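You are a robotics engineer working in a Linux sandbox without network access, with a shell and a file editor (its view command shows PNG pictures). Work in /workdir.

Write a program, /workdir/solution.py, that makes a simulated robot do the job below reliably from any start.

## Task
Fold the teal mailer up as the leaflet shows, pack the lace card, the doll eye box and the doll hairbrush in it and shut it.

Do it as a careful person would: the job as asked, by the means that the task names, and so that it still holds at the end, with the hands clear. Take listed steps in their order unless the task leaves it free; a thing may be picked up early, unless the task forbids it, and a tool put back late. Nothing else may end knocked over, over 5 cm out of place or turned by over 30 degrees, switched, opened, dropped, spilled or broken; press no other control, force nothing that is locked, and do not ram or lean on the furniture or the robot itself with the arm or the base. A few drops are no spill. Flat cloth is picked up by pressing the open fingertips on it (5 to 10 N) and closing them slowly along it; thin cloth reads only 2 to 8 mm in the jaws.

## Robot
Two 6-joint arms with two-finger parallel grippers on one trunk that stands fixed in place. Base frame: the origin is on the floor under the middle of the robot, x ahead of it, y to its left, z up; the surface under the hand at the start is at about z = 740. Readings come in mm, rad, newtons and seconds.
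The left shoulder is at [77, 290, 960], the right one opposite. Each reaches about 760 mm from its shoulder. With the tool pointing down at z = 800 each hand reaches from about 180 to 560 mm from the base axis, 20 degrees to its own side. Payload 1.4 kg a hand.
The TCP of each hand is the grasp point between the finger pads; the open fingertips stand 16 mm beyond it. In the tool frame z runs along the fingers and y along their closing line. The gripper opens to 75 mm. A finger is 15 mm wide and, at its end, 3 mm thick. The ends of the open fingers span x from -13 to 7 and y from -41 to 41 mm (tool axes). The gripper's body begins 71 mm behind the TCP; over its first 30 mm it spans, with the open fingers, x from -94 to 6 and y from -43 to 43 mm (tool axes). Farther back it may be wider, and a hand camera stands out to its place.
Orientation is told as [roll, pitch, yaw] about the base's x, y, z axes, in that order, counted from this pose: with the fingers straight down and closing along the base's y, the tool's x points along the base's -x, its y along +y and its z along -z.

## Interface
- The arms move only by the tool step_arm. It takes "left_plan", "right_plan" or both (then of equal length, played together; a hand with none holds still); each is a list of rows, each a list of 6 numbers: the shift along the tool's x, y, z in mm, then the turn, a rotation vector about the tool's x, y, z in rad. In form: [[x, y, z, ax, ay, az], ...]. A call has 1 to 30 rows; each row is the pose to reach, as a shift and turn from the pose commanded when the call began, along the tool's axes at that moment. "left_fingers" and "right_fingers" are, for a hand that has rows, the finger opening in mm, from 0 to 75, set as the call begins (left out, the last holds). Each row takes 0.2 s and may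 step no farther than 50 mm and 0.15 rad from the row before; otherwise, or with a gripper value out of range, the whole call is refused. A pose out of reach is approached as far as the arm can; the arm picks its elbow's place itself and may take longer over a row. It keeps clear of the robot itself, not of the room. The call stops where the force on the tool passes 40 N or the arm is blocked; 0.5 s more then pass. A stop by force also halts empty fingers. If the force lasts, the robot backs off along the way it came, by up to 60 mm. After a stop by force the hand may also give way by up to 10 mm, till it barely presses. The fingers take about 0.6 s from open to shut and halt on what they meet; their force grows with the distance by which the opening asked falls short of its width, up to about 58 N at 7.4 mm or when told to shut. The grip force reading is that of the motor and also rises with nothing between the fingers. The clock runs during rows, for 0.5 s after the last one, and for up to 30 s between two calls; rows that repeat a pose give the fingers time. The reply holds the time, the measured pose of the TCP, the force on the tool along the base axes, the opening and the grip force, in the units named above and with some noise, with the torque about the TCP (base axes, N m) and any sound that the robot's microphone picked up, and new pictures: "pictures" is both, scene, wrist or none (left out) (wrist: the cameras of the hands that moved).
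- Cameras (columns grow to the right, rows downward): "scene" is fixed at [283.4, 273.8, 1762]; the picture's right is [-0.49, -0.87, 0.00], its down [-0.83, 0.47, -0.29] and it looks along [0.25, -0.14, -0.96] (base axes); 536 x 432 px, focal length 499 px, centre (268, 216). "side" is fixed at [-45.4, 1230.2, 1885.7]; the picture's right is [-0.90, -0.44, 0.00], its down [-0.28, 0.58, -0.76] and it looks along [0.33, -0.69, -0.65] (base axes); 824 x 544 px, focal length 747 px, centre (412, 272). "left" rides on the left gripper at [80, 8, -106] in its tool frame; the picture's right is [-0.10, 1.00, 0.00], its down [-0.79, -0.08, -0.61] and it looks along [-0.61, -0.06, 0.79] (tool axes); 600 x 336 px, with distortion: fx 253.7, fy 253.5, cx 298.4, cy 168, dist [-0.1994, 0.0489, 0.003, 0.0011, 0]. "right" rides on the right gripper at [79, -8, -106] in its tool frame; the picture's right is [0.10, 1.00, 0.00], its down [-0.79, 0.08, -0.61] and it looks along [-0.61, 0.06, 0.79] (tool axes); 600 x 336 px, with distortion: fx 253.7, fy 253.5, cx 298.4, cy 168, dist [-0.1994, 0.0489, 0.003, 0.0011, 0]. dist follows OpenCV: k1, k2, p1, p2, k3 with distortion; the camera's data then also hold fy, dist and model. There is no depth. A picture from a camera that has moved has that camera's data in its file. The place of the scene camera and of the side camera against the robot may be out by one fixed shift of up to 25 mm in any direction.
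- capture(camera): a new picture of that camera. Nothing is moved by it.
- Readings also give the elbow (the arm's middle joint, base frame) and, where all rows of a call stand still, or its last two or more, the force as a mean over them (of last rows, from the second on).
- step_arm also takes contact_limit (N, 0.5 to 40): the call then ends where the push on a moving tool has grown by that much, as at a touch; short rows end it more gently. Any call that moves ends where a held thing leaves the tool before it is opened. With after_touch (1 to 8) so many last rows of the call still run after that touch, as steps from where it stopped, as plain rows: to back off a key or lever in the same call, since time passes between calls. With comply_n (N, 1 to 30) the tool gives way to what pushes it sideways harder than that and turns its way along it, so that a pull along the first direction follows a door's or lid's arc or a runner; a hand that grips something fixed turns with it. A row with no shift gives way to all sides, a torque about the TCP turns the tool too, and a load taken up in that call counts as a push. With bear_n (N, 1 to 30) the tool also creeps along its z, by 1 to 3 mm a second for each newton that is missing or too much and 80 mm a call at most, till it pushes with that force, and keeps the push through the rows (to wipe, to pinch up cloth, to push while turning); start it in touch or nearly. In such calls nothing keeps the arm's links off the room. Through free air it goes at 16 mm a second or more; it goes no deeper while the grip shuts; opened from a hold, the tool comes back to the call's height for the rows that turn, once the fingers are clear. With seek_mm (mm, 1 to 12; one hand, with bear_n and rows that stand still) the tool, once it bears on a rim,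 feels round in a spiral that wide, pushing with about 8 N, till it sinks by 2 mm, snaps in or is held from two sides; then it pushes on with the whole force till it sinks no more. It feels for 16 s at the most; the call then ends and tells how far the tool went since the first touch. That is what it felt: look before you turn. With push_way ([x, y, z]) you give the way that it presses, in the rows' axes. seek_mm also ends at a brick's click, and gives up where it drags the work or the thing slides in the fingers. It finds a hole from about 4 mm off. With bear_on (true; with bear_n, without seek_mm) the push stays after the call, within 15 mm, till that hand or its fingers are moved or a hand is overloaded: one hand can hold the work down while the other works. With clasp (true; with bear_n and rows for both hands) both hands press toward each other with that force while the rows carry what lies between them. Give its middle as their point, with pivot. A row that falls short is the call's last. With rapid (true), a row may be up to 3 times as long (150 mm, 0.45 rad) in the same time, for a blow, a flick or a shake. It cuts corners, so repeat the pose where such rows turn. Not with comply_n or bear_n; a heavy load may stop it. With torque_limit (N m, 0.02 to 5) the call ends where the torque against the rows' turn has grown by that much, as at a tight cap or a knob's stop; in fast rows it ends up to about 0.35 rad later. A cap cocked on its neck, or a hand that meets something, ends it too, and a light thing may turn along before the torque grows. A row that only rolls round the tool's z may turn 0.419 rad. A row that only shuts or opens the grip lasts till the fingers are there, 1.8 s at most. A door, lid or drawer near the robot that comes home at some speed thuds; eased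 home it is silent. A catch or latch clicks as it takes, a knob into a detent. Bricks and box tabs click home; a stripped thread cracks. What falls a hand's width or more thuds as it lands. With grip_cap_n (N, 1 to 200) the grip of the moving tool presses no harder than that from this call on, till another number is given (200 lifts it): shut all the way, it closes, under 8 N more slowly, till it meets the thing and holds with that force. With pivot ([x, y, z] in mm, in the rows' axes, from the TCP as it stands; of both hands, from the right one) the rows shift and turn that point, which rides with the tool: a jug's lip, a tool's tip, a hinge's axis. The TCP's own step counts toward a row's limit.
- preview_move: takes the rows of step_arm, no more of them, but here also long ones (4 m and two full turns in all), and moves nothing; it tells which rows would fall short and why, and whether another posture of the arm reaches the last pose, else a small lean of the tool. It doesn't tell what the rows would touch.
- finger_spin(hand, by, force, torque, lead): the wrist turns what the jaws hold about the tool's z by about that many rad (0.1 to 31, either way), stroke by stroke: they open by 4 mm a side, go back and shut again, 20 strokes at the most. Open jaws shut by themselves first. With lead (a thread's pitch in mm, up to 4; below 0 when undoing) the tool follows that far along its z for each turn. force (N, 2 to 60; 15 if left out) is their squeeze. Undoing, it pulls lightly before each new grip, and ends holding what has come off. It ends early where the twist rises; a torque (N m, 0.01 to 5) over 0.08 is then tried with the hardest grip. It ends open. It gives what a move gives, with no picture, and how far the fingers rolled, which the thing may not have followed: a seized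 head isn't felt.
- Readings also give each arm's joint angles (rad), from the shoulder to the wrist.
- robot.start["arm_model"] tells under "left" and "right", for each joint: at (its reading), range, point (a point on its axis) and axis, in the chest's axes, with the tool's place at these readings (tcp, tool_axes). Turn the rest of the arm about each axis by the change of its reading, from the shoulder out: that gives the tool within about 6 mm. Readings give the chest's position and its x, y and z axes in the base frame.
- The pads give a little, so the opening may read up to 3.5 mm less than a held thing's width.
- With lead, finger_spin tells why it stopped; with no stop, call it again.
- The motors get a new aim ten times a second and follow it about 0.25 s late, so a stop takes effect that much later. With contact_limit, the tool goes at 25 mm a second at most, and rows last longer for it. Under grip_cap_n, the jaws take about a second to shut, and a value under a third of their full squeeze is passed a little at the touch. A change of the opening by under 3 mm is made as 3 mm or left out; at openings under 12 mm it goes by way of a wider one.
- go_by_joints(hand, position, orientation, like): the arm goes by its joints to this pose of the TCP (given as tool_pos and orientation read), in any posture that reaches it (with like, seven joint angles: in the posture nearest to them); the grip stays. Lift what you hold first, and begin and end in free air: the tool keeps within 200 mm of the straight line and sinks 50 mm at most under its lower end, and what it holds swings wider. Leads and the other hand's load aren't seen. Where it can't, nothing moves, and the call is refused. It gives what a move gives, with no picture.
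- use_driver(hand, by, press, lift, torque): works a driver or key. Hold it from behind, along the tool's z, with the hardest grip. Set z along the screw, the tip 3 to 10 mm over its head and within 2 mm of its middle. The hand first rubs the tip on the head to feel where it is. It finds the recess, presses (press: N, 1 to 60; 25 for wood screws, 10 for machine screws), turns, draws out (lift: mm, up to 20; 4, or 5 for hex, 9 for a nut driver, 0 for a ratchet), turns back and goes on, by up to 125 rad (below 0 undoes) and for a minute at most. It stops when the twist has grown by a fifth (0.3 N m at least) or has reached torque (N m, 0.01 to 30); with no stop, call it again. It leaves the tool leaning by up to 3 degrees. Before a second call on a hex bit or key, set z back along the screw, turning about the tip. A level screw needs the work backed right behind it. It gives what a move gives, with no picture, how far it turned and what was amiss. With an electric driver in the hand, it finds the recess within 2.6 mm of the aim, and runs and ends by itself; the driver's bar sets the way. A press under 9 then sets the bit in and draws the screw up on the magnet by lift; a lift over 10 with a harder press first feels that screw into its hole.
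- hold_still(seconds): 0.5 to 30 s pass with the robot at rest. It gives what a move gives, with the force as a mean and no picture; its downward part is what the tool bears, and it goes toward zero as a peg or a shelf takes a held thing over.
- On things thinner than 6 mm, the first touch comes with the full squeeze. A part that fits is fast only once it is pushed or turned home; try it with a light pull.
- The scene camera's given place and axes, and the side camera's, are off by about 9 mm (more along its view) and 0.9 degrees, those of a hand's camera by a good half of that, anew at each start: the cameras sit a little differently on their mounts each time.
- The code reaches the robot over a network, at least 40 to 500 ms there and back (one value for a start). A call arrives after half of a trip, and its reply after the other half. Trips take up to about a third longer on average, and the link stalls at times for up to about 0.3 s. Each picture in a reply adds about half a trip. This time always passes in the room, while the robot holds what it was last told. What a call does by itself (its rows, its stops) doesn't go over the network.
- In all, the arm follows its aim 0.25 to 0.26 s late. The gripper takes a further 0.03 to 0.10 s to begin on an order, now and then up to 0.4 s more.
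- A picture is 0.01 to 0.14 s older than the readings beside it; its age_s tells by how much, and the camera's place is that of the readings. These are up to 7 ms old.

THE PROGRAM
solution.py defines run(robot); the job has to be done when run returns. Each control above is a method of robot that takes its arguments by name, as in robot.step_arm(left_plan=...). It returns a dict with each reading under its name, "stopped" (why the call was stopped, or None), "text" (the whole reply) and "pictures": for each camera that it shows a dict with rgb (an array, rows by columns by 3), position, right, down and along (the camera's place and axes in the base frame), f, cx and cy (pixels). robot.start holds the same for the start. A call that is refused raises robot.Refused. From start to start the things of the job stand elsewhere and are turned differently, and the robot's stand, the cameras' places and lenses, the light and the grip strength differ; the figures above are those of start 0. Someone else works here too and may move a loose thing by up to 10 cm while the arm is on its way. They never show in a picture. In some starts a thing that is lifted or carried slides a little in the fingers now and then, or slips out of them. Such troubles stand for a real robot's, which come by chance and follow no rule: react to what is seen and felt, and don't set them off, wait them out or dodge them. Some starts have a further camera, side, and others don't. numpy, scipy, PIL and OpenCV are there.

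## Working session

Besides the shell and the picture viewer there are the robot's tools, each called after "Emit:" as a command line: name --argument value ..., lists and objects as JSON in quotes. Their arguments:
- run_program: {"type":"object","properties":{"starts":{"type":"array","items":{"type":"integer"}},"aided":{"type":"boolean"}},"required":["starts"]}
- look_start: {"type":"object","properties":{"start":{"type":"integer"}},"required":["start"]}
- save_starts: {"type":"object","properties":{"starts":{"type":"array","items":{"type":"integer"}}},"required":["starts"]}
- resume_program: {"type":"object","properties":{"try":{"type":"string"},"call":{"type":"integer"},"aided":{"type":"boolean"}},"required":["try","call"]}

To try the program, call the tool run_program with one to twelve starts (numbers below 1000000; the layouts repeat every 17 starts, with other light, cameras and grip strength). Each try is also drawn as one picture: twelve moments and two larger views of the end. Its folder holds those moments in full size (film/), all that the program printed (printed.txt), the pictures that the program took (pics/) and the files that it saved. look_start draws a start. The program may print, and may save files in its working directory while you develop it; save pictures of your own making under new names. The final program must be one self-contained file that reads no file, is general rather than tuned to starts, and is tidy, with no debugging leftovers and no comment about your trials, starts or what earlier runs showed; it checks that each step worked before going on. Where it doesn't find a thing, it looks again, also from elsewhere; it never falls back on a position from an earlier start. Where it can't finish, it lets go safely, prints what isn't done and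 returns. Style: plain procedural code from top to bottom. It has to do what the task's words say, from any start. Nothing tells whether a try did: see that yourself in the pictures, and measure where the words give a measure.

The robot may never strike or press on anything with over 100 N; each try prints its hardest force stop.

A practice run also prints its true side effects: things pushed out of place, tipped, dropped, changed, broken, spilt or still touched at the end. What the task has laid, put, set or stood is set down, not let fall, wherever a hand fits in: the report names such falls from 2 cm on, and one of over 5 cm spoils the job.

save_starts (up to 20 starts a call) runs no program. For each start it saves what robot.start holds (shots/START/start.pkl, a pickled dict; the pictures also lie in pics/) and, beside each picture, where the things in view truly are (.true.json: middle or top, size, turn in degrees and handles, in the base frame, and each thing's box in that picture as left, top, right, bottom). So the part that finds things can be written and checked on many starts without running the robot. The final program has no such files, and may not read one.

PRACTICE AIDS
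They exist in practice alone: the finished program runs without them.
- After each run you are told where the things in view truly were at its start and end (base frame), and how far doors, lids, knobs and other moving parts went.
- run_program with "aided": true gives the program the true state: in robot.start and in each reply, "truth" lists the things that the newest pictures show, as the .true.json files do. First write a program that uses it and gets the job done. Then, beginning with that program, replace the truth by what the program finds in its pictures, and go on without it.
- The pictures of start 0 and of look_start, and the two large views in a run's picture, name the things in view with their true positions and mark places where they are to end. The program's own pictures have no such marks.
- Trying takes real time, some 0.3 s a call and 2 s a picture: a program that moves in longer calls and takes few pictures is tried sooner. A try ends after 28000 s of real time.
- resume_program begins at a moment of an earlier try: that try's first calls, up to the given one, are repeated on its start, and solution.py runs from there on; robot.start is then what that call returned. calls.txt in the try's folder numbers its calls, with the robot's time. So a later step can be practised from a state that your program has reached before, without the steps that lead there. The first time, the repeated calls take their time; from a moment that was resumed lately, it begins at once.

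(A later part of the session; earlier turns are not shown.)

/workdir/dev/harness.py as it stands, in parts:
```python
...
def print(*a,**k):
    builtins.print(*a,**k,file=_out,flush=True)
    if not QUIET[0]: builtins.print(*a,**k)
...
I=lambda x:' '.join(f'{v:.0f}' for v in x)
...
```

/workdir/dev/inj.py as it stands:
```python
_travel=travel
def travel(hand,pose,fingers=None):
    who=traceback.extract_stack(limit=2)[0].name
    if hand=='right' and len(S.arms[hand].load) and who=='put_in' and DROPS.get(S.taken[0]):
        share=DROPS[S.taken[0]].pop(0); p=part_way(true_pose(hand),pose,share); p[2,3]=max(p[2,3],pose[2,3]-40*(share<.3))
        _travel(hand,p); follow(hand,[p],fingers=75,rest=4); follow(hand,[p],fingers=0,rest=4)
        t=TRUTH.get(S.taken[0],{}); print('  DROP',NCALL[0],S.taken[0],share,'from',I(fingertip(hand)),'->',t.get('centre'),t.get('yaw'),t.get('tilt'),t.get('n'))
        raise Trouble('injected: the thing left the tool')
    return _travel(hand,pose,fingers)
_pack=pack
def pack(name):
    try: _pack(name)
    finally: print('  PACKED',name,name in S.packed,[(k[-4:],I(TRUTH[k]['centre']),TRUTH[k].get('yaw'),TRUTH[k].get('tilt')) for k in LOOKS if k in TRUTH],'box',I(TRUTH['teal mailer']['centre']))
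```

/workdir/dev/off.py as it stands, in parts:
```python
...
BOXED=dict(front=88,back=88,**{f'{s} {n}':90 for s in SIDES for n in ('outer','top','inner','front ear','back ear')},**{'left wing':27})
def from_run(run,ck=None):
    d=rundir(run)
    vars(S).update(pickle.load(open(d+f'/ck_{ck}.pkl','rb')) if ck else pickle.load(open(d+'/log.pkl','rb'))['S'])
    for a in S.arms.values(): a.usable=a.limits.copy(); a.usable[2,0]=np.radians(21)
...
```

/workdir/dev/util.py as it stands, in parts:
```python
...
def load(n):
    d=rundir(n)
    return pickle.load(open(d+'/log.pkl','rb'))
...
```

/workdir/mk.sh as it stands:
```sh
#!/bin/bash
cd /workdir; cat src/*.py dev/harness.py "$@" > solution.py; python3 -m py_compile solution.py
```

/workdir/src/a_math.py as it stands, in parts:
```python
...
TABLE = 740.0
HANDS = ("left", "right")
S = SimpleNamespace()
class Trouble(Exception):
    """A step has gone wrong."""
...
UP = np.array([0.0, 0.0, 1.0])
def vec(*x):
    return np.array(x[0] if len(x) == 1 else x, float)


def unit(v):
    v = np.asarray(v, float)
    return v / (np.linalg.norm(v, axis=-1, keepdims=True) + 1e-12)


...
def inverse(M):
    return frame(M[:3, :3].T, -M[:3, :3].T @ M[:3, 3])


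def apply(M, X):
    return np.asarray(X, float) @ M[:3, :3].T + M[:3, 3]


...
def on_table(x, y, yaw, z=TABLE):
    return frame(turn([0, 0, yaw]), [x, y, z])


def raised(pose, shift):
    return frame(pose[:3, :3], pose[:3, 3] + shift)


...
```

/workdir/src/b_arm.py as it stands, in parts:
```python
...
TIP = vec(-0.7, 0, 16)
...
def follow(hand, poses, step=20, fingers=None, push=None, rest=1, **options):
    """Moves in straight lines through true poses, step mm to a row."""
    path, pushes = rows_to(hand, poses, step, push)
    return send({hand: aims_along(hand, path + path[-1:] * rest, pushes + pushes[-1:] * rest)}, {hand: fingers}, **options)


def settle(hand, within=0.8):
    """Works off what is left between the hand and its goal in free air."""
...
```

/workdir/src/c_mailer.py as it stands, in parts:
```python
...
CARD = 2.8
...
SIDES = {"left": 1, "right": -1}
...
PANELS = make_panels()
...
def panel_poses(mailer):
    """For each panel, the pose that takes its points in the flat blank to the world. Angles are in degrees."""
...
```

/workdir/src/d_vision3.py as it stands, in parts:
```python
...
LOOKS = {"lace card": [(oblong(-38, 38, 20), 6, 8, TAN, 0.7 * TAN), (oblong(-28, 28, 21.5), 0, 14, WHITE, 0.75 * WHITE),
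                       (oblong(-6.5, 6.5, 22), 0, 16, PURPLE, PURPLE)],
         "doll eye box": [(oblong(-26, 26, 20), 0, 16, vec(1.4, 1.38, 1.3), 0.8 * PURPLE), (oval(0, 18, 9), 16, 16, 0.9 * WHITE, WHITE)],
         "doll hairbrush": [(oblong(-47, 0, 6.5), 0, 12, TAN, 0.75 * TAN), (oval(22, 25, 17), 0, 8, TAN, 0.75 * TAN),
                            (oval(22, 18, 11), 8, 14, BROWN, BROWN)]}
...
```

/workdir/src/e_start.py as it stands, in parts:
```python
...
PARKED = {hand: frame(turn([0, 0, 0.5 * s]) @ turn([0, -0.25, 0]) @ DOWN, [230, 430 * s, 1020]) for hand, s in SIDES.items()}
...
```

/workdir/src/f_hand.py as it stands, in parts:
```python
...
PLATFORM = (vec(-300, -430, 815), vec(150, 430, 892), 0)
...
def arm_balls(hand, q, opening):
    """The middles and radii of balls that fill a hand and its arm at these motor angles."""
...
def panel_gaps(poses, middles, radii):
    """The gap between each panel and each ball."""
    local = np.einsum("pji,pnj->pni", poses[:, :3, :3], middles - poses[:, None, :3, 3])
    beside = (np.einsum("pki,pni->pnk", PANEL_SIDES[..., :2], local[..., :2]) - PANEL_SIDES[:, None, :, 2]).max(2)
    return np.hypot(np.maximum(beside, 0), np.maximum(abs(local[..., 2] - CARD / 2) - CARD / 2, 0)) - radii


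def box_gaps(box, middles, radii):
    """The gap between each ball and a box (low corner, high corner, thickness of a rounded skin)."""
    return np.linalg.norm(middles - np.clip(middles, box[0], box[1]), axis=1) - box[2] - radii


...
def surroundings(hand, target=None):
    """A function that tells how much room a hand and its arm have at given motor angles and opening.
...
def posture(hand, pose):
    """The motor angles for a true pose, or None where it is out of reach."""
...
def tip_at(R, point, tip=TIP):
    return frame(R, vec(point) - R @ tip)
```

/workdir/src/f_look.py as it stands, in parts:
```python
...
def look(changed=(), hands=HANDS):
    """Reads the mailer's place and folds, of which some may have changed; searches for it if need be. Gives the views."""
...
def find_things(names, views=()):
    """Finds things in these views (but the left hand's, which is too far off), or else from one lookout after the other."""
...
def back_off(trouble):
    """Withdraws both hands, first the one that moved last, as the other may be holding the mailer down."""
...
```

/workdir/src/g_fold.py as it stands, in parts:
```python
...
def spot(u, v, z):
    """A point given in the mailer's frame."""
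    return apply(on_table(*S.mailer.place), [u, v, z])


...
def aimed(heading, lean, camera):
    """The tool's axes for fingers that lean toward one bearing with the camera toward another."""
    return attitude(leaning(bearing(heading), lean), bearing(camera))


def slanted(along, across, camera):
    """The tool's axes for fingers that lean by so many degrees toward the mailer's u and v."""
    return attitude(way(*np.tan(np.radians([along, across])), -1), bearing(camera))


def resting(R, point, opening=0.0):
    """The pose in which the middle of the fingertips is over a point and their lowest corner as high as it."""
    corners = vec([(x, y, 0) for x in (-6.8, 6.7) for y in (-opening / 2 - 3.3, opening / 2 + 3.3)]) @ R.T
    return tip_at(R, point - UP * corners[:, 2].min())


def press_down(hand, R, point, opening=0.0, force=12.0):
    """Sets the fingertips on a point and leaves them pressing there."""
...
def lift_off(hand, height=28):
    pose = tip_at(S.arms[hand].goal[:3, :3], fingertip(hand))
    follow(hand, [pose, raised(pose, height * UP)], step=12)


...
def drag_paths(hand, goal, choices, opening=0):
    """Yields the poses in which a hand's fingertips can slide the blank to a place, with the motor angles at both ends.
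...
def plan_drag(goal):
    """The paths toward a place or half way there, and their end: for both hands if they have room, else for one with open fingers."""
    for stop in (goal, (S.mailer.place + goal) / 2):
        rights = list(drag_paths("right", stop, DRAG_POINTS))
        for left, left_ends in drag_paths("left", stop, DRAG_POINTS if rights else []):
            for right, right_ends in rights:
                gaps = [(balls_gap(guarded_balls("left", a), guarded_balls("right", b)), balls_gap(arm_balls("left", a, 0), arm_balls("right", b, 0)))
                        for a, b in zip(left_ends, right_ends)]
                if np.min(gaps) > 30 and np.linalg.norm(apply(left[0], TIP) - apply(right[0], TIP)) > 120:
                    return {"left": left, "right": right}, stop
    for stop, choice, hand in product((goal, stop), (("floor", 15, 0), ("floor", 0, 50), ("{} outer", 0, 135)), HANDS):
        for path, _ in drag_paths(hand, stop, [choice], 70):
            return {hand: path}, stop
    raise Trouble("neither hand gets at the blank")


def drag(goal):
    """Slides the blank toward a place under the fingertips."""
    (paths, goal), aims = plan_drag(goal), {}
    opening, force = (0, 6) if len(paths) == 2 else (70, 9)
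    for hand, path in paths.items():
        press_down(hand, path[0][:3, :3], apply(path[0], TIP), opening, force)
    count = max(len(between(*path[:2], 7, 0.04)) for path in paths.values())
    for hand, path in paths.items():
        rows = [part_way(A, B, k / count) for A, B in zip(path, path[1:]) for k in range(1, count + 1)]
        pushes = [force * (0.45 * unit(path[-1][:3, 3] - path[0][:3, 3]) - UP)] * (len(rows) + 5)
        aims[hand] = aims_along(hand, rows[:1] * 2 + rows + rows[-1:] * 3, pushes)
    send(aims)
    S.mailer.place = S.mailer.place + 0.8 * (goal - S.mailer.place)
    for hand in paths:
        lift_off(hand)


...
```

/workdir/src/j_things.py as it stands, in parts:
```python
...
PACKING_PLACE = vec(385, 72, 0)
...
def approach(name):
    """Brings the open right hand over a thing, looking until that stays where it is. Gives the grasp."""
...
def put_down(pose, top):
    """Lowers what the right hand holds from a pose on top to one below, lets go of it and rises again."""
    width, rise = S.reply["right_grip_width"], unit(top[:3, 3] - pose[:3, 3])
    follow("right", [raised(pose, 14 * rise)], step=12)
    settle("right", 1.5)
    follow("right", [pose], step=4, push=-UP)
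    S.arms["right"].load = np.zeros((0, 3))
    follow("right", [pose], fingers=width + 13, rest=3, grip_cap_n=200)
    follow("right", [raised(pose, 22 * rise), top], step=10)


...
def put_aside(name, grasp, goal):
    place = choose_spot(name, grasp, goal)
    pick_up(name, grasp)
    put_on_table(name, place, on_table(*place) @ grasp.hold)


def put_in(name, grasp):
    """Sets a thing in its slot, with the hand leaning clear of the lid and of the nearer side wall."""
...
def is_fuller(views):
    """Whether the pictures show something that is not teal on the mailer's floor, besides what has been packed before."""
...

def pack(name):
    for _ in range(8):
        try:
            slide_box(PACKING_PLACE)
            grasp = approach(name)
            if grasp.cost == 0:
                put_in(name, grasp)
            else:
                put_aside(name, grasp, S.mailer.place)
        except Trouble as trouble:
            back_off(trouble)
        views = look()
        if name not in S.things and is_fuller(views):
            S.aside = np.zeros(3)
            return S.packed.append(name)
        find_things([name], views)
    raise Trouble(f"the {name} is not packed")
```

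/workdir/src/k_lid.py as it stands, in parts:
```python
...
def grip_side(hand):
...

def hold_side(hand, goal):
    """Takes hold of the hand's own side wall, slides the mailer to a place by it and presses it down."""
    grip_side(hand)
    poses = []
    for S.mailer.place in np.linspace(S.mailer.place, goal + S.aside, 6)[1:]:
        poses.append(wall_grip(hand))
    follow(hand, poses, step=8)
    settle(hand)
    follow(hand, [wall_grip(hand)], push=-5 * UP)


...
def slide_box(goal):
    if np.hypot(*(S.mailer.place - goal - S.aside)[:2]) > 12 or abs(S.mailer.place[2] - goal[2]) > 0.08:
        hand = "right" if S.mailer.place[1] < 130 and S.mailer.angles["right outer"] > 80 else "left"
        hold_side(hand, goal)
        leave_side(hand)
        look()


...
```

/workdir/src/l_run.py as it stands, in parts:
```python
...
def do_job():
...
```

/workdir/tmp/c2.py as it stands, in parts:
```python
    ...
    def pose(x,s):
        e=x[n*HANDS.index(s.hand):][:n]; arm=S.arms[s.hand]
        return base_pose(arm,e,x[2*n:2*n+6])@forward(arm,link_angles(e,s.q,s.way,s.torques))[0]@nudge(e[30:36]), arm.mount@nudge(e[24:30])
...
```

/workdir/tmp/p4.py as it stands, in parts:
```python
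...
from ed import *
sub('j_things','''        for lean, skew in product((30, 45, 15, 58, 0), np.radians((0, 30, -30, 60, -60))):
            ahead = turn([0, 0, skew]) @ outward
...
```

```bash
cd /workdir && cat dev/off.py | head -60; cat > tmp/g1.py <<'E'
exec(open('/workdir/dev/off.py').read())
from_run('105.141',686)
for h in HANDS: S.arms[h].q=S.arms[h].aim=posture(h,PARKED[h])
for x,y in ((330,72),(308,42),(290,72),(300,130),(320,0)):
    S.mailer.place=vec(x,y,0)
    for h in HANDS:
        room=surroundings(h); poses=vec(list(panel_poses(S.mailer).values())); res=[]
        for pitch in (32,24,16,8,0,-8):
            for u in (-45,-34,-24,-14,-4,8):
                for z in (42,58):
                    P=tip_at(slanted(pitch,0,180),spot(u,94.5*SIDES[h],z)); q=posture(h,P)
                    if q is None: continue
                    m,r=arm_balls(h,q,40); up=m[:,2]>TABLE+85
                    res.append((min(box_gaps(PLATFORM,m[:-3],r[:-3]).min()-21,panel_gaps(poses,m[up],r[up]).min()),box_gaps(PLATFORM,m[:-3],r[:-3]).min()-21,pitch,u,z))
        res.sort(reverse=True); print(x,y,h,[I(r) for r in res[:3]],'now',[I(r) for r in res if r[2:]==(32,-4,42)])
E
sed -i 's/^from_run/I=lambda x:" ".join("%d"%round(v) for v in x)\nfrom_run/' tmp/g1.py; python3 tmp/g1.py
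```

```text
# offline access to the program's code
import sys; sys.path.insert(0,'/workdir/dev')
from util import rundir,load,wr,grid,proj,rect
import pickle,glob,copy,time
for _f in sorted(glob.glob('/workdir/src/*.py')): exec(compile(open(_f).read(),_f,'exec'))
np.set_printoptions(precision=1, suppress=True, linewidth=200)
FINGERTIP = HAND_BALLS[:, 2] > -10; S.caution=0; S.aside=np.zeros(3)
def nominal():
    d=pickle.load(open('/workdir/shots/0/start.pkl','rb'))
    S.stand=np.zeros(6); S.arms={h:make_arm(d,h) for h in HANDS}; S.obstacles=[]; S.reply=d; S.things={}
    for h in HANDS: S.arms[h].q=posture(h,PARKED[h]); S.arms[h].goal=PARKED[h]
def check(hand,pose,opening,angles=None,label='',skip=(),mate=None):
    """prints reach margin and clearances of a pose"""
    if angles: S.mailer.angles.update(angles)
    arm=S.arms[hand]; q=posture(hand,pose)
    if q is None: print(label,'UNREACHABLE',pose[:3,3],pose[:3,2]*10); return None
    arm.q=q; arm.opening=opening; m,r=arm_balls(hand,q,opening); n=len(HAND_BALLS); body=np.r_[~FINGERTIP,np.ones(len(r)-n,bool)]
    g=panel_gaps(vec(list(panel_poses(S.mailer).values())),m[body],r[body]).min(1); names=list(PANELS)
    o=[i for i in np.argsort(g) if names[i] not in skip][:2]
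    mm,mr=arm_balls(other(hand),S.arms[other(hand)].q,S.arms[other(hand)].opening)
    mg=np.minimum(q-arm.limits[:,0],arm.limits[:,1]-q)
    print(label,'q',np.degrees(q).round().astype(int),'lim %d'%np.degrees(mg.min()),'table %d'%(m[body,2]-r[body]-TABLE).min(),'plat %d'%box_gaps(PLATFORM,m[:-3],r[:-3]).min(),'mate %d'%(cdist(m,mm)-r[:,None]-mr).min(),' '.join('%s %d'%(names[i],g[i]) for i in o),'ymin %d'%(m[:n+3,1]-r[:n+3]).min() if hand=='right' else '')
    return q
def held(name,angles,point,pointing,side):
    m=SimpleNamespace(place=S.mailer.place,angles={**S.mailer.angles,**angles})
    return panel_poses(m)[name]@frame(attitude(vec(pointing),vec(side)),point)
def stats(hand,pose,opening):
    arm=S.arms[hand]; q=posture(hand,pose)
    if q is None: return None
    m,r=arm_balls(hand,q,opening); n=len(HAND_BALLS); body=np.r_[HAND_BALLS[:,2]<-35,np.ones(len(r)-n,bool)]
    return np.degrees(np.minimum(q-arm.limits[:,0],arm.limits[:,1]-q).min()),(m[body,2]-r[body]-TABLE).min(),box_gaps(PLATFORM,m[:-3],r[:-3]).min()
def search(LB,spots,idx,n=3,hand='right',heads=range(30,121,15),leans=(25,38,50,57)):
  for u,v in spots:
    res=[]
    for hd in heads:
     for lean in leans:
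      for c in range(0,360,30):
        pose=resting(aimed(hd,lean,c),spot(u,v,CARD)); st=stats(hand,pose,0)
        if st is None or st[0]<15 or st[1]<12 or st[2]<35: continue
        m,r=arm_balls(hand,posture(hand,pose),0); keep=np.r_[~FINGERTIP,np.ones(len(r)-len(FINGERTIP),bool)]
        g=min(panel_gaps(P,m[keep],r[keep])[idx].min() for P,_ in LB); g2=min((cdist(m,lm)-r[:,None]-lr).min() for _,(lm,lr) in LB)
        res.append((int(min(g,g2-5)),u,v,hd,lean,c,np.round(st),int(g),int(g2)))
    res.sort(key=lambda r:-r[0]); [print(r) for r in res[:n]]
def shot(hand,pose,op=0): return (vec(list(panel_poses(S.mailer).values())),arm_balls(hand,posture(hand,pose),op))
def gaps(shots,skip={}):
    """shots: list of (angles, {hand:(pose,opening)}); returns dict of worst gaps"""
    out={}
    def put(k,v): out[k]=min(out.get(k,999),v)
    names=list(PANELS)
    for ang,hands in shots:
        P=vec(list(panel_poses(SimpleNamespace(place=S.mailer.place,angles={**S.mailer.angles,**ang})).values())); B={}
        G={}
        for h,(pose,op,*push) in hands.items():
            arm=S.arms[h]; key=(h,pose.tobytes(),op)
            if key not in CACHE:
                q=posture(h,pose); CACHE[key]=None if q is None else (q,arm_balls(h,q,op))
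                if q is not None: arm.q=q
            if CACHE[key] is None: put(h+' reach',-99); continue
            q,(m,r)=CACHE[key]; B[h]=(m,r); n=len(HAND_BALLS); aim=q
            if push:
330 72 left ['1 1 32 8 58', '1 1 32 8 42', '-1 -1 24 -4 58'] now ['-11 -11 32 -4 42']
330 72 right ['4 11 24 8 58', '4 11 24 8 42', '2 2 16 -14 58'] now ['-11 -11 32 -4 42']
308 42 left ['-10 -9 16 -4 58', '-11 -11 24 8 58', '-11 -11 24 8 42'] now ['-33 -33 32 -4 42']
308 42 right ['-9 -9 16 -4 58', '-10 -10 16 -4 42', '-10 -8 8 -24 58'] now ['-33 -33 32 -4 42']
290 72 left ['-15 16 0 -4 58', '-17 16 -8 -34 58', '-19 -1 0 -14 42'] now ['-43 -43 32 -4 42']
290 72 right ['-11 -7 0 -45 58', '-15 -15 16 8 58', '-16 -16 16 8 42'] now ['-43 -43 32 -4 42']
300 130 left ['-15 24 0 -4 58', '-16 16 0 -14 58', '-16 8 0 -14 42'] now ['-41 -41 32 -4 42']
300 130 right ['-8 -4 0 -45 58', '-10 -5 16 8 58', '-10 -6 16 8 42'] now ['-41 -41 32 -4 42']
320 0 left ['-6 -6 8 -34 58', '-7 -7 16 -14 58', '-8 -8 16 -14 42'] now ['-21 -21 32 -4 42']
320 0 right ['1 1 24 8 58', '1 1 24 8 42', '-6 -6 8 -34 58'] now ['-21 -21 32 -4 42']
```

```bash
cd /workdir && cat > tmp/g2.py <<'E'
exec(open('/workdir/dev/off.py').read())
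I=lambda x:" ".join("%d"%round(v) for v in x)
from_run('105.141',686); S.station=vec(425,-258); S.obstacles=[]; S.things={}
for h in HANDS: S.arms[h].q=S.arms[h].aim=posture(h,PARKED[h])
for wing in (22,90):
  S.mailer.angles.update({'left wing':wing,'right wing':wing*(wing>30),'tuck':wing*.7*(wing>30)})
  for x,y,a in ((335,72,0),(308,42,-.1),(290,72,0.3),(300,130,0),(320,0,-.3)):
    S.mailer.place=vec(x,y,a)
    try:
        paths,stop=plan_drag(PACKING_PLACE); print(x,y,a,stop,{h:(I(apply(inverse(on_table(*S.mailer.place)),apply(p[0],TIP))),I(10*p[0][:3,0])) for h,p in paths.items()})
    except Trouble as t: print(x,y,t)
E
python3 tmp/g2.py
```

```text
335 72 neither hand gets at the blank
308 42 neither hand gets at the blank
290 72 neither hand gets at the blank
300 130 neither hand gets at the blank
320 0 neither hand gets at the blank
335 72 neither hand gets at the blank
308 42 neither hand gets at the blank
290 72 neither hand gets at the blank
300 130 neither hand gets at the blank
320 0 neither hand gets at the blank
```

```bash
cd /workdir && python3 - <<'E'
import sys; sys.path.insert(0,'dev'); from ed import *
sub('g_fold','''(("floor", 15, 0), ("floor", 0, 50), ("{} outer", 0, 135)), HANDS):
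        for path, _ in drag_paths(hand, stop, [choice], 70):''','''(("floor", 15, 0), ("floor", -2, 0), ("floor", 0, 50), ("{} outer", 0, 135)), HANDS):
        for path, _ in drag_paths(hand, stop, [choice], 56):''')
sub('g_fold','else (70, 9)','else (56, 9)')
sub('k_lid','''and presses it down."""
    grip_side(hand)
''','''and presses it down.

    Where it lies too near the robot for that, it is first drawn away by its floor.
    """
    if S.mailer.place[0] < 338:
        drag(goal)
        look()
    grip_side(hand)
''')
sub('j_things','''    width, rise = S.reply["right_grip_width"], unit(top[:3, 3] - pose[:3, 3])
    follow("right", [raised(pose, 14 * rise)], step=12)
    settle("right", 1.5)
    follow("right", [pose], step=4, push=-UP)
''','''    rise = unit(top[:3, 3] - pose[:3, 3])
    follow("right", [raised(pose, 14 * rise)], step=12)
    settle("right", 1.5)
    width = follow("right", [pose], step=4, push=-UP)["right_grip_width"]
    if width < 5:
        raise Trouble("the fingers have lost what they held")
''')
cut('j_things','def pack(name):',None,'''def is_on_table(name, views):
    """Searches for a thing that may have slipped out of the fingers; it may also have fallen into the mailer."""
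    S.things.pop(name, None)
    try:
        find_things([name], views)
    except Trouble:
        if is_fuller(views):
            return False
        raise
    if (abs(apply(inverse(on_table(*S.mailer.place)), vec(*S.things[name][:2], 0))[:2]) < (60, 90)).all():
        del S.things[name]
    return name in S.things


def pack(name):
    for _ in range(8):
        set_in = False
        try:
            slide_box(PACKING_PLACE)
            grasp = approach(name)
            if grasp.cost == 0:
                put_in(name, grasp)
                set_in = True
            else:
                put_aside(name, grasp, S.mailer.place)
        except Trouble as trouble:
            back_off(trouble)
        views = look()
        if (set_in and is_fuller(views)) or not is_on_table(name, views):
            S.aside = np.zeros(3)
            return S.packed.append(name)
    raise Trouble(f"the {name} is not packed")


''')
E
tail -5 src/j_things.py; python3 tmp/g2.py
```

```text
            S.aside = np.zeros(3)
            return S.packed.append(name)
    raise Trouble(f"the {name} is not packed")


335 72 neither hand gets at the blank
308 42 neither hand gets at the blank
290 72 neither hand gets at the blank
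300 130 neither hand gets at the blank
320 0 neither hand gets at the blank
335 72 neither hand gets at the blank
308 42 neither hand gets at the blank
290 72 neither hand gets at the blank
300 130 neither hand gets at the blank
320 0 neither hand gets at the blank
```

```bash
cd /workdir && cat > tmp/g3.py <<'E'
exec(open('/workdir/dev/off.py').read())
I=lambda x:" ".join("%d"%round(v) for v in x)
from_run('105.141',686); S.station=vec(425,-258); S.obstacles=[]; S.things={}
for h in HANDS: S.arms[h].q=S.arms[h].aim=posture(h,PARKED[h])
S.mailer.place=vec(308,42,0); poses=vec(list(panel_poses(S.mailer).values())); names=list(PANELS)
for h in HANDS:
  for cam in (90,-90):
    for lean in (0,12,22):
      for u,op in ((-2,56),(-12,0),(5,40)):
        P=resting(aimed(0,lean,cam),spot(u,0,CARD)); out=[]
        for dz,dx in ((8,0),(30,0),(30,77)):
            q=posture(h,raised(P,vec(dx,0,dz)))
            if q is None: out.append('X'); continue
            m,r=arm_balls(h,q,op); g=panel_gaps(poses,m,r).min(1)
            out.append('%s %d plat %d'%(names[g.argmin()],g.min(),box_gaps(PLATFORM,m,r)[:-3].min()) if dx==0 else 'ok')
        print(h,cam,lean,u,op,out)
E
python3 tmp/g3.py
```

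```text
left 90 0 -2 56 ['lid -12 plat 107', 'tuck -9 plat 107', 'ok']
left 90 0 -12 0 ['lid -1 plat 98', 'tuck 0 plat 98', 'ok']
left 90 0 5 40 ['lid -19 plat 115', 'tuck -16 plat 115', 'ok']
left 90 12 -2 56 ['front -2 plat 88', 'front 3 plat 88', 'ok']
left 90 12 -12 0 ['right top 5 plat 78', 'front 20 plat 78', 'ok']
left 90 12 5 40 ['right inner 2 plat 95', 'front 16 plat 95', 'ok']
left 90 22 -2 56 ['front -9 plat 60', 'front -7 plat 69', 'ok']
left 90 22 -12 0 ['front 1 plat 50', 'front 10 plat 59', 'ok']
left 90 22 5 40 ['front -2 plat 67', 'front 5 plat 75', 'ok']
left -90 0 -2 56 ['X', 'X', 'X']
left -90 0 -12 0 ['X', 'X', 'X']
left -90 0 5 40 ['X', 'X', 'X']
left -90 12 -2 56 ['X', 'X', 'X']
left -90 12 -12 0 ['X', 'X', 'X']
left -90 12 5 40 ['X', 'X', 'X']
left -90 22 -2 56 ['X', 'X', 'X']
left -90 22 -12 0 ['X', 'X', 'X']
left -90 22 5 40 ['X', 'X', 'X']
right 90 0 -2 56 ['X', 'X', 'X']
right 90 0 -12 0 ['X', 'X', 'X']
right 90 0 5 40 ['X', 'X', 'X']
right 90 12 -2 56 ['X', 'X', 'X']
right 90 12 -12 0 ['X', 'X', 'X']
right 90 12 5 40 ['X', 'X', 'X']
right 90 22 -2 56 ['X', 'X', 'X']
right 90 22 -12 0 ['X', 'X', 'X']
right 90 22 5 40 ['X', 'X', 'X']
right -90 0 -2 56 ['left wing -9 plat 107', 'tuck -2 plat 107', 'ok']
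right -90 0 -12 0 ['left wing 0 plat 98', 'tuck 8 plat 98', 'ok']
right -90 0 5 40 ['left wing -16 plat 115', 'tuck -8 plat 115', 'ok']
right -90 12 -2 56 ['front -2 plat 88', 'front 4 plat 88', 'ok']
right -90 12 -12 0 ['left top 4 plat 78', 'front 21 plat 78', 'ok']
right -90 12 5 40 ['left inner 1 plat 95', 'front 16 plat 95', 'ok']
right -90 22 -2 56 ['front -9 plat 60', 'front -7 plat 69', 'ok']
right -90 22 -12 0 ['left inner 1 plat 50', 'front 10 plat 59', 'ok']
right -90 22 5 40 ['front -2 plat 67', 'front 5 plat 75', 'ok']
```

```bash
cd /workdir && python3 - <<'E'
import sys; sys.path.insert(0,'dev'); from ed import *
sub('g_fold','''(("floor", 15, 0), ("floor", -2, 0), ("floor", 0, 50), ("{} outer", 0, 135)), HANDS):
        for path, _ in drag_paths(hand, stop, [choice], 56):''','''(("floor", 15, 0), ("floor", 0, 50), ("{} outer", 0, 135)), HANDS):
        for path, _ in drag_paths(hand, stop, [choice], 70):''')
sub('g_fold','else (56, 9)','else (70, 9)')
sub('k_lid','''def hold_side(hand, goal):
    """Takes hold of the hand's own side wall, slides the mailer to a place by it and presses it down.

    Where it lies too near the robot for that, it is first drawn away by its floor.
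    """
    if S.mailer.place[0] < 338:
        drag(goal)
        look()
''','''def draw_away():
    """Slides the mailer by its floor, away from the robot, which leaves no room for a hand that grips a side wall."""
    R, shift = aimed(0, 12, 90), vec(385 - S.mailer.place[0], 0, 0)
    travel("left", resting(R, spot(-10, 12, 105)), 0)
    press_down("left", R, spot(-10, 12, CARD), force=9)
    S.mailer.place = S.mailer.place + shift
    follow("left", [resting(R, spot(-10, 12, CARD))], step=7, push=vec(4, 0, -9), rest=3)
    lift_off("left", 100)
    look()


def hold_side(hand, goal):
    """Takes hold of the hand's own side wall, slides the mailer to a place by it and presses it down."""
    if S.mailer.place[0] < 338:
        draw_away()
''')
E
cat > dev/x.py <<'E'
RESUME=('107_start141',872); QUIET[0]=False
DROPS={'doll eye box':[.45,.7],'doll hairbrush':[.3,.85]}
def main():
    print('on table',is_on_table('lace card',look())); S.packed.append('lace card')
    do_job()
E
cat dev/inj.py | sed 's/follow(hand,\[p\],fingers=0,rest=4)/follow(hand,[p],fingers=0,rest=12)/' > tmp/i.py; mv tmp/i.py dev/inj.py; cat dev/inj.py >> dev/x.py; ./mk.sh dev/x.py
```

```text
(no output)
```

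Emit:
resume_program --try "runs/107_start141" --call 186 --aided true

```text
start 141: the program ran to its end; ended at 365 s after 18 calls; force stops 0; side effects: none; picture: runs/108_start141/film.png
truly, at the start (base frame, mm): teal mailer middle [386.0, 19.0, 741.0], turned -92.0 degrees; lace card middle [515.0, -240.0, 748.0], turned 31.0 degrees; teal mailer inside top [390.0, 19.0, 743.0], turned -92.0 degrees; doll eye box middle [673.0, -175.0, 748.0], turned -64.0 degrees; doll hairbrush middle [595.0, -211.0, 748.0], turned -94.0 degrees; teal mailer front wall middle [288.0, 23.0, 741.0], turned to 0.0 degrees (shut 90.0, open 0.0); teal mailer right inner wall middle [378.0, -195.0, 741.0], turned to 0.0 degrees (shut 90.0, open 0.0); teal mailer right wall top middle [379.0, -156.0, 741.0], turned to 0.0 degrees (shut 90.0, open 0.0); teal mailer left front ear middle [293.0, 145.0, 741.0], turned to -0.0 degrees (shut 90.0, open 0.0); pinned hair strip middle [335.0, -358.0, 756.0], turned 180.0 degrees; teal mailer right outer wall middle [381.0, -116.0, 741.0], turned to -0.0 degrees (shut 90.0, open 0.0); teal mailer right front ear middle [285.0, -100.0, 741.0], turned to -0.0 degrees (shut 90.0, open 0.0); pinned hair strip middle [391.0, -358.0, 756.0], turned -180.0 degrees; teal mailer left outer wall middle [391.0, 154.0, 741.0], turned to 0.0 degrees (shut 90.0, open 0.0); pinned hair strip middle [447.0, -358.0, 756.0], turned -180.0 degrees; teal mailer left wall top middle [392.0, 194.0, 741.0], turned to 0.0 degrees (shut 90.0, open 0.0)
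truly, at the end (base frame, mm): teal mailer middle [385.0, 102.0, 742.0], turned -91.0 degrees; lace card middle [515.0, -240.0, 748.0], turned 31.0 degrees; teal mailer inside top [389.0, 102.0, 743.0], turned -91.0 degrees; doll eye box middle [673.0, -175.0, 748.0], turned -64.0 degrees; doll hairbrush middle [595.0, -211.0, 748.0], turned -94.0 degrees; teal mailer right front ear middle [287.0, -19.0, 751.0], turned to 0.0 degrees (shut 90.0, open 0.0); teal mailer left front ear middle [292.0, 226.0, 751.0], turned to 0.0 degrees (shut 90.0, open 0.0); teal mailer right wall top middle [381.0, -73.0, 742.0], turned to 0.1 degrees (shut 90.0, open 0.0); teal mailer right inner wall middle [380.0, -112.0, 742.0], turned to -0.0 degrees (shut 90.0, open 0.0); teal mailer right outer wall middle [382.0, -33.0, 742.0], turned to -0.0 degrees (shut 90.0, open 0.0); teal mailer left inner wall middle [389.0, 313.0, 755.0], turned to 22.2 degrees (shut 90.0, open 0.0); teal mailer left wall top middle [389.0, 277.0, 742.0], turned to -0.6 degrees (shut 90.0, open 0.0); teal mailer left outer wall middle [388.0, 237.0, 742.0], turned to 0.1 degrees (shut 90.0, open 0.0); teal mailer front wall middle [288.0, 104.0, 751.0], turned to 15.8 degrees (shut 90.0, open 0.0); teal mailer right back ear middle [479.0, -23.0, 742.0], turned to 0.0 degrees (shut 90.0, open 0.0); teal mailer left back ear middle [484.0, 222.0, 742.0], turned to 0.1 degrees (shut 90.0, open 0.0)
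truly, parts that move: teal mailer front wall turns from 90 (shut) to 0 (open) degrees: 0 at the start, 0 to 41.3 on the way, 15.8 at the end; teal mailer right inner wall turns from 90 (shut) to 0 (open) degrees: 0 at the start, 0 to 0 on the way, -0 at the end; teal mailer right wall top turns from 90 (shut) to 0 (open) degrees: 0 at the start, 0 to 0.2 on the way, 0.1 at the end; teal mailer left front ear turns from 90 (shut) to 0 (open) degrees: -0 at the start, -0 to -0 on the way, 0 at the end; teal mailer right outer wall turns from 90 (shut) to 0 (open) degrees: -0 at the start, -0 to 0.1 on the way, -0 at the end; teal mailer right front ear turns from 90 (shut) to 0 (open) degrees: -0 at the start, -0 to -0 on the way, 0 at the end; teal mailer left outer wall turns from 90 (shut) to 0 (open) degrees: 0 at the start, -0.1 to 0.1 on the way, 0.1 at the end; teal mailer left wall top turns from 90 (shut) to 0 (open) degrees: 0 at the start, -0.6 to 3.5 on the way, -0.6 at the end
TIME MISMATCH 315.6 1679.4
main t364 (323 83 -1) off -62 -19 -0 s27,15,15,6,45,16,21,25,39,14,46,47 front=89/16 back=109/-0 lid=93 tuck=136 LFear=-7/0 LBear=115/0 Lwing=90 Ltop=45/-1 Linner=121/22 RFear=13/0 RBear=80/0 Rwing=80 Router=71/-0 Rtop=85/0 Rinner=80/-0 TROUBLE the mailer could not be made out
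real 92 cpu 72 sim 364.1
```

Emit:
resume_program --try "runs/107_start141" --call 872 --aided true

```text
start 141: the program ran to its end; ended at 2219 s after 247 calls; force stops 0; side effects: order lace was dropped, not set down; lace card was let fall 10 cm into its place; picture: runs/109_start141/film.png
truly, at the start (base frame, mm): teal mailer middle [386.0, 19.0, 741.0], turned -92.0 degrees; lace card middle [515.0, -240.0, 748.0], turned 31.0 degrees; teal mailer inside top [390.0, 19.0, 743.0], turned -92.0 degrees; doll eye box middle [673.0, -175.0, 748.0], turned -64.0 degrees; doll hairbrush middle [595.0, -211.0, 748.0], turned -94.0 degrees; teal mailer front wall middle [288.0, 23.0, 741.0], turned to 0.0 degrees (shut 90.0, open 0.0); teal mailer right inner wall middle [378.0, -195.0, 741.0], turned to 0.0 degrees (shut 90.0, open 0.0); teal mailer right wall top middle [379.0, -156.0, 741.0], turned to 0.0 degrees (shut 90.0, open 0.0); teal mailer left front ear middle [293.0, 145.0, 741.0], turned to -0.0 degrees (shut 90.0, open 0.0); pinned hair strip middle [335.0, -358.0, 756.0], turned 180.0 degrees; teal mailer right outer wall middle [381.0, -116.0, 741.0], turned to -0.0 degrees (shut 90.0, open 0.0); teal mailer right front ear middle [285.0, -100.0, 741.0], turned to -0.0 degrees (shut 90.0, open 0.0); pinned hair strip middle [391.0, -358.0, 756.0], turned -180.0 degrees; teal mailer left outer wall middle [391.0, 154.0, 741.0], turned to 0.0 degrees (shut 90.0, open 0.0); pinned hair strip middle [447.0, -358.0, 756.0], turned -180.0 degrees; teal mailer left wall top middle [392.0, 194.0, 741.0], turned to 0.0 degrees (shut 90.0, open 0.0)
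truly, at the end (base frame, mm): teal mailer middle [387.0, 67.0, 741.0], turned -90.0 degrees; lace card middle [387.0, 119.0, 751.0], turned 5.0 degrees; teal mailer inside top [391.0, 67.0, 743.0], turned -90.0 degrees; doll eye box middle [406.0, -171.0, 748.0], turned -149.0 degrees; doll hairbrush middle [595.0, -211.0, 748.0], turned -94.0 degrees; teal mailer right lid wing middle [449.0, -47.0, 875.0], turned to 1.4 degrees (shut 90.0, open 0.0); teal mailer left lid wing middle [439.0, 180.0, 875.0], turned to 21.9 degrees (shut 90.0, open 0.0); teal mailer left wall top middle [387.0, 162.0, 815.0], turned to 83.3 degrees (shut 90.0, open 0.0); teal mailer tuck flap middle [450.0, 67.0, 967.0], turned to -0.5 degrees (shut 90.0, open 0.0); teal mailer right wall top middle [388.0, -28.0, 815.0], turned to 84.7 degrees (shut 90.0, open 0.0); teal mailer left front ear middle [353.0, 162.0, 777.0], turned to 89.6 degrees (shut 90.0, open 0.0); teal mailer left outer wall middle [387.0, 166.0, 778.0], turned to 89.7 degrees (shut 90.0, open 0.0); teal mailer left inner wall middle [387.0, 159.0, 779.0], turned to 96.1 degrees (shut 90.0, open 0.0); teal mailer lid middle [449.0, 67.0, 874.0], turned to 0.0 degrees (shut 90.0, open 0.0); teal mailer left back ear middle [421.0, 162.0, 777.0], turned to 89.6 degrees (shut 90.0, open 0.0); teal mailer right back ear middle [421.0, -28.0, 777.0], turned to 89.6 degrees (shut 90.0, open 0.0)
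truly, parts that move: teal mailer front wall turns from 90 (shut) to 0 (open) degrees: 0 at the start, 0 to 89.5 on the way, 89.5 at the end; teal mailer right inner wall turns from 90 (shut) to 0 (open) degrees: 0 at the start, 0 to 94.7 on the way, 94.7 at the end; teal mailer right wall top turns from 90 (shut) to 0 (open) degrees: 0 at the start, 0 to 89.2 on the way, 84.7 at the end; teal mailer left front ear turns from 90 (shut) to 0 (open) degrees: -0 at the start, -0 to 89.6 on the way, 89.6 at the end; teal mailer right outer wall turns from 90 (shut) to 0 (open) degrees: -0 at the start, -0 to 90.1 on the way, 89.6 at the end; teal mailer right front ear turns from 90 (shut) to 0 (open) degrees: -0 at the start, -0 to 89.7 on the way, 89.5 at the end; teal mailer left outer wall turns from 90 (shut) to 0 (open) degrees: 0 at the start, 0 to 89.7 on the way, 89.7 at the end; teal mailer left wall top turns from 90 (shut) to 0 (open) degrees: 0 at the start, 0 to 83.5 on the way, 83.3 at the end
90 Rtop=100/86 Rinner=86/93 ck 879
  find card:r58(-6 6 -2) card:s39(330 -227 -58)
on table False
  sure 883 16 28
draw_away t1719 (367 42 -3) off -5 4 1 s95 LBear=84/90 Ltop=93/83 Linner=90/96 Rtop=100/86 Rinner=86/93 ck 894
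slide_box t1754 (386 71 0) off -3 3 0 s96 Ltop=93/83 Linner=90/96 RFear=84/90 RBear=84/90 Rtop=100/85 Rinner=86/94 ck 916
  pick[926] c2.0 p36 t270 w52  box:r83(-6 4 0)
pack t1807 (386 71 -0) off -3 3 -0 s95 Ltop=93/83 Linner=90/96 RFear=84/90 Rtop=101/85 Rinner=85/94 ck 943
  find  box:r20(282 310 84)  box:s46(283 302 -18)  box:r67(-4 6 -1)
  pick[955] c0.0 p29 t0 w40  box:r75(-1 6 1)
  SOUND 957 heard: thud
  DROP 958 doll eye box 0.45 from 434 -74 849 -> [432.0, -86.0, 748.0] -127.0 0 958
  at 958 ['put_in', 'travel'] Backing off: injected: the thing left the tool
Backing off: the fingers have lost what they held
pack t1883 (384 80 0) off -4 4 0 s96 Ltop=93/83 Linner=90/96 RFear=84/90 RBear=85/90 Rtop=101/85 Rinner=85/94 ck 974
  find  box:r64(-3 5 -1)  box:s75(-4 5 1)
  pick[983] c1.1 p44 t0 w40  box:r81(-3 3 0)
pack t1927 (384 80 0) off -4 4 0 s97 Ltop=93/83 RFear=84/90 Rtop=102/85 Rinner=84/94 ck 998
  find  box:r19(295 301 -9)  box:s47(296 290 69)  box:r70(-4 4 0)
  pick[1013] c0.0 p29 t0 w40  box:r78(-3 3 -2)
  DROP 1016 doll eye box 0.7 from 409 -21 849 -> [423.0, -95.0, 748.0] -150.0 180 1016
  at 1016 ['put_in', 'travel'] Backing off: injected: the thing left the tool
Backing off: the fingers have lost what they held
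pack t2007 (387 88 4) off -4 2 0 s97 Ltop=93/83 Linner=90/96 Rtop=102/85 Rinner=84/94 ck 1031
  find  box:r21(332 230 -18)  box:s47(2 -22 -27)  box:r15(34 -29 -80)  box:r54(-0 15 -86)  box:r58(30 10 57)
slide_box t2069 (384 71 0) off -3 4 0 s97 Ltop=93/83 Linner=90/96 Rtop=102/85 Rinner=84/95 ck 1066
  find  box:r47(51 36 83)  box:r46(-88 25 50)  box:r17(34 -29 -80)  box:r57(3 17 81)
  find  box:r83(37 36 7)  box:r34(13 -40 83)  box:r39(37 32 9)  box:r48(39 15 72)  box:r37(42 23 87)
  at 1098 ['approach', 'find_things', 'find_things'] Backing off: the doll eye box was not found
pack t2186 (384 71 0) off -3 4 0 s96 LBear=84/90 Ltop=94/83 Linner=90/96 Rtop=103/85 ck 1106
  find  box:r21(348 291 -23)  box:s31(262 -129 -29)  box:r32(14 -41 77)  box:r41(30 32 26)  box:r48(38 16 72)  box:r32(-4 310 59)
  PACKED doll eye box False [('card', '387 119 751', 5.0, 0), (' box', '406 -171 748', -149.0, 180), ('rush', '595 -211 748', -94.0, 0)] box 387 67 741
TROUBLE the doll eye box was not found
real 277 cpu 57 sim 2219.0
```

```bash
cd /workdir && cut -c1-200 runs/109_start141/out.txt | head -40
```

```text
main t1685 (308 42 -5) off -5 3 -0 s97 front=90 back=89 LFear=88/90 LBear=84 Lwing=22/22 Louter=91/90 Ltop=92/83 Linner=90 RFear=84/90 RBear=84/90 Router=91/90 Rtop=100/86 Rinner=86/93 ck 879
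  find card:r58(-6 6 -2) card:s39(330 -227 -58)
on table False
  sure 883 16 28
draw_away t1719 (367 42 -3) off -5 4 1 s95 LBear=84/90 Ltop=93/83 Linner=90/96 Rtop=100/86 Rinner=86/93 ck 894
slide_box t1754 (386 71 0) off -3 3 0 s96 Ltop=93/83 Linner=90/96 RFear=84/90 RBear=84/90 Rtop=100/85 Rinner=86/94 ck 916
  pick[926] c2.0 p36 t270 w52  box:r83(-6 4 0)
pack t1807 (386 71 -0) off -3 3 -0 s95 Ltop=93/83 Linner=90/96 RFear=84/90 Rtop=101/85 Rinner=85/94 ck 943
  find  box:r20(282 310 84)  box:s46(283 302 -18)  box:r67(-4 6 -1)
  pick[955] c0.0 p29 t0 w40  box:r75(-1 6 1)
  SOUND 957 heard: thud
  DROP 958 doll eye box 0.45 from 434 -74 849 -> [432.0, -86.0, 748.0] -127.0 0 958
  at 958 ['put_in', 'travel'] Backing off: injected: the thing left the tool
Backing off: the fingers have lost what they held
pack t1883 (384 80 0) off -4 4 0 s96 Ltop=93/83 Linner=90/96 RFear=84/90 RBear=85/90 Rtop=101/85 Rinner=85/94 ck 974
  find  box:r64(-3 5 -1)  box:s75(-4 5 1)
  pick[983] c1.1 p44 t0 w40  box:r81(-3 3 0)
pack t1927 (384 80 0) off -4 4 0 s97 Ltop=93/83 RFear=84/90 Rtop=102/85 Rinner=84/94 ck 998
  find  box:r19(295 301 -9)  box:s47(296 290 69)  box:r70(-4 4 0)
  pick[1013] c0.0 p29 t0 w40  box:r78(-3 3 -2)
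  DROP 1016 doll eye box 0.7 from 409 -21 849 -> [423.0, -95.0, 748.0] -150.0 180 1016
  at 1016 ['put_in', 'travel'] Backing off: injected: the thing left the tool
Backing off: the fingers have lost what they held
pack t2007 (387 88 4) off -4 2 0 s97 Ltop=93/83 Linner=90/96 Rtop=102/85 Rinner=84/94 ck 1031
  find  box:r21(332 230 -18)  box:s47(2 -22 -27)  box:r15(34 -29 -80)  box:r54(-0 15 -86)  box:r58(30 10 57)
slide_box t2069 (384 71 0) off -3 4 0 s97 Ltop=93/83 Linner=90/96 Rtop=102/85 Rinner=84/95 ck 1066
  find  box:r47(51 36 83)  box:r46(-88 25 50)  box:r17(34 -29 -80)  box:r57(3 17 81)
  find  box:r83(37 36 7)  box:r34(13 -40 83)  box:r39(37 32 9)  box:r48(39 15 72)  box:r37(42 23 87)
  at 1098 ['approach', 'find_things', 'find_things'] Backing off: the doll eye box was not found
pack t2186 (384 71 0) off -3 4 0 s96 LBear=84/90 Ltop=94/83 Linner=90/96 Rtop=103/85 ck 1106
  find  box:r21(348 291 -23)  box:s31(262 -129 -29)  box:r32(14 -41 77)  box:r41(30 32 26)  box:r48(38 16 72)  box:r32(-4 310 59)
  PACKED doll eye box False [('card', '387 119 751', 5.0, 0), (' box', '406 -171 748', -149.0, 180), ('rush', '595 -211 748', -94.0, 0)] box 387 67 741
TROUBLE the doll eye box was not found
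real 277 cpu 57 sim 2219.0
```

```bash
cd /workdir && cat > tmp/st7.py <<'E'
import sys; sys.path.insert(0,'dev')
from off import *
I=lambda x:" ".join("%d"%round(v) for v in x)
for d in sorted(glob.glob(f'runs/{sys.argv[1]}_start*')):
    L=pickle.load(open(d+'/log.pkl','rb')); out=[]; seq={}
    for e in L['log']:
        w=e['r']['right_grip_width']; g=e['r']['right_grip_force']
        for t in e['r'].get('truth',[]):
            k=t['name']
            if k in LOOKS:
                rel=apply(inverse(e['true']['right']),vec(t['centre']))
                if g>5 and w>8 and np.linalg.norm(rel)<60: seq.setdefault(k,[]).append((e['n'],rel,t.get('tilt',0)))
    for k,s in seq.items():
        runs=[[s[0]]]
        for a in s[1:]:
            if a[0]-runs[-1][-1][0]>6: runs.append([])
            runs[-1].append(a)
        for r in runs:
            rel=vec([x[1] for x in r]); out.append('%s %.0f'%(k[-4:],np.linalg.norm(rel-rel[0],axis=1).max()))
    print(d[5:],*out,sep=' | ')
E
python3 tmp/st7.py '10[0245]'; grep -h -o "left the tool.*" runs/10[0-5]*/calls.txt | sort | uniq -c | sort -rn | head; grep -l -i "slip" runs/10*/*.txt | head
```

```text
Traceback (most recent call last):
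  File "/workdir/tmp/st7.py", line 7, in <module>
    w=e['r']['right_grip_width']; g=e['r']['right_grip_force']
      ~~~~~~^^^^^^^^^^^^^^^^^^^^
KeyError: 'right_grip_width'
```

```bash
cd /workdir && sed -i "s/^        w=e\['r'\]\['right_grip_width'\]/        if 'right_grip_width' not in e['r']: continue\n        w=e['r']['right_grip_width']/" tmp/st7.py; python3 tmp/st7.py '10[0245]'
```

```text
100_start1 |  box 2 |  box 4 |  box 14 | card 2 | card 1 | card 15 | rush 13 | rush 6 | rush 1 | rush 3 | rush 1
100_start10 | card 3 | card 3 | card 15 | rush 3 | rush 3 |  box 1 |  box 15
100_start11 | card 2
100_start15 | card 21 | card 13 |  box 12 |  box 23 |  box 12 | rush 17
100_start16 |  box 10
100_start2 |  box 8 |  box 8 |  box 10 | card 23 | card 10 | card 10 | rush 18 | rush 17 | rush 3 | rush 8
100_start6 |  box 5 |  box 3 |  box 14 | card 8 | card 6 | card 5 | card 15 | rush 5
102_start102 |  box 3 |  box 3 |  box 15 | card 11 | card 5 | card 15 | rush 13 | rush 5
102_start105 |  box 11 |  box 9 |  box 4 |  box 16 | card 1 | card 2 | card 16 | rush 5 | rush 3
102_start106 | card 4 | card 3 | card 15 |  box 3 |  box 13 | rush 5
102_start109 | card 8 | card 6 | card 14 |  box 11 |  box 0 |  box 22 |  box 25 |  box 13 | rush 17 | rush 7
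102_start113 | card 3 | card 5 | card 15 |  box 4 |  box 8 |  box 15 | rush 5
102_start118 |  box 9 |  box 5 |  box 15 | card 6 | card 16 | rush 8
104_start120 |  box 2 | card 2 | rush 3
104_start121 |  box 7 |  box 3 |  box 3 |  box 14 | card 23 | card 9 | card 14 | rush 18 | rush 18
104_start124 | card 5 | card 14 |  box 3 |  box 10 |  box 14 | rush 8
104_start125 |  box 5 | card 9
104_start127 | rush 3 | rush 3 | card 7 | card 2 | card 5 | card 14 |  box 8 |  box 4 |  box 13
104_start128 | card 5 | card 9 | card 14 |  box 2 |  box 13 | rush 16 | rush 9
104_start131 | card 7 | card 13 |  box 4 |  box 13 | rush 9 | rush 3
104_start132 |  box 7 |  box 1 |  box 16 | card 6 | card 6 | card 17 | rush 2
104_start133 |  box 7 | rush 2
104_start134
105_start120 |  box 2 |  box 2 |  box 13 | card 2 | card 2 | card 2 | card 14 | rush 4 | rush 3
105_start125 |  box 6 |  box 6 |  box 14 | card 8 | card 12 | card 11 | card 15 | rush 7
105_start133 |  box 7 |  box 9 |  box 15 | rush 3 | rush 4 | card 8 | card 6 | card 17
105_start134 | card 21 | card 16 |  box 13 |  box 23 |  box 15 | rush 18
105_start136 |  box 4 |  box 3 |  box 12 | card 13 | card 1 | card 7 | card 13 | rush 14 | rush 4
105_start137 |  box 2 |  box 2 |  box 13 | card 3 | card 2 | card 13 | rush 2 | rush 2
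105_start138 |  box 7 |  box 6 |  box 16 | card 24 | card 9 | card 15 | rush 18 | rush 18
105_start139 |  box 8 |  box 7 |  box 15 | card 1 | card 3 | card 16 | rush 6 | rush 2
105_start140 | card 3 | card 2 | card 15 |  box 3 |  box 14 | rush 5
105_start141 | card 7 | card 15 |  box 3 |  box 10 |  box 15 | rush 11
```

```bash
cd /workdir && ls runs/109_start141/pics | tail -12; cat dev/show.py; python3 dev/show.py 109.141 2 1 - 1107-1120:right
```

```text
964_scene.json
964_scene.png
967_right.json
967_right.png
984_left.json
984_left.png
985_right.json
985_right.png
986_scene.json
986_scene.png
989_right.json
989_right.png
import sys; sys.path.insert(0,'/workdir/dev')
from util import *
if __name__=='__main__':
    # show.py run cols scale crop(x0,y0,x1,y1|-) n | lo-hi[:cam] ...
    V=load(sys.argv[1])['views']; cols=int(sys.argv[2]); sc=float(sys.argv[3]); crop=sys.argv[4]; ims=[]
    for a in sys.argv[5:]:
        r=a.split(':'); lo,hi=map(int,(r[0].split('-')*2)[:2])
        for v in V:
            if lo<=v.n<=hi and (len(r)<2 or v.name in r[1]):
                im=v.picture['rgb']
                if v.name in('left','right'): im=im[::-1,::-1]
                if crop!='-': x0,y0,x1,y1=map(int,crop.split(',')); im=im[y0:y1,x0:x1]
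                im=cv2.resize(im,None,fx=sc,fy=sc,interpolation=cv2.INTER_CUBIC if sc>1 else cv2.INTER_AREA); im=(255*(im/255)**.8).astype(np.uint8)
                cv2.putText(im,f'{v.n} {v.name}',(3,14),0,.5,(255,255,0),1); ims.append(im)
    wr('a',grid(ims,cols))
```

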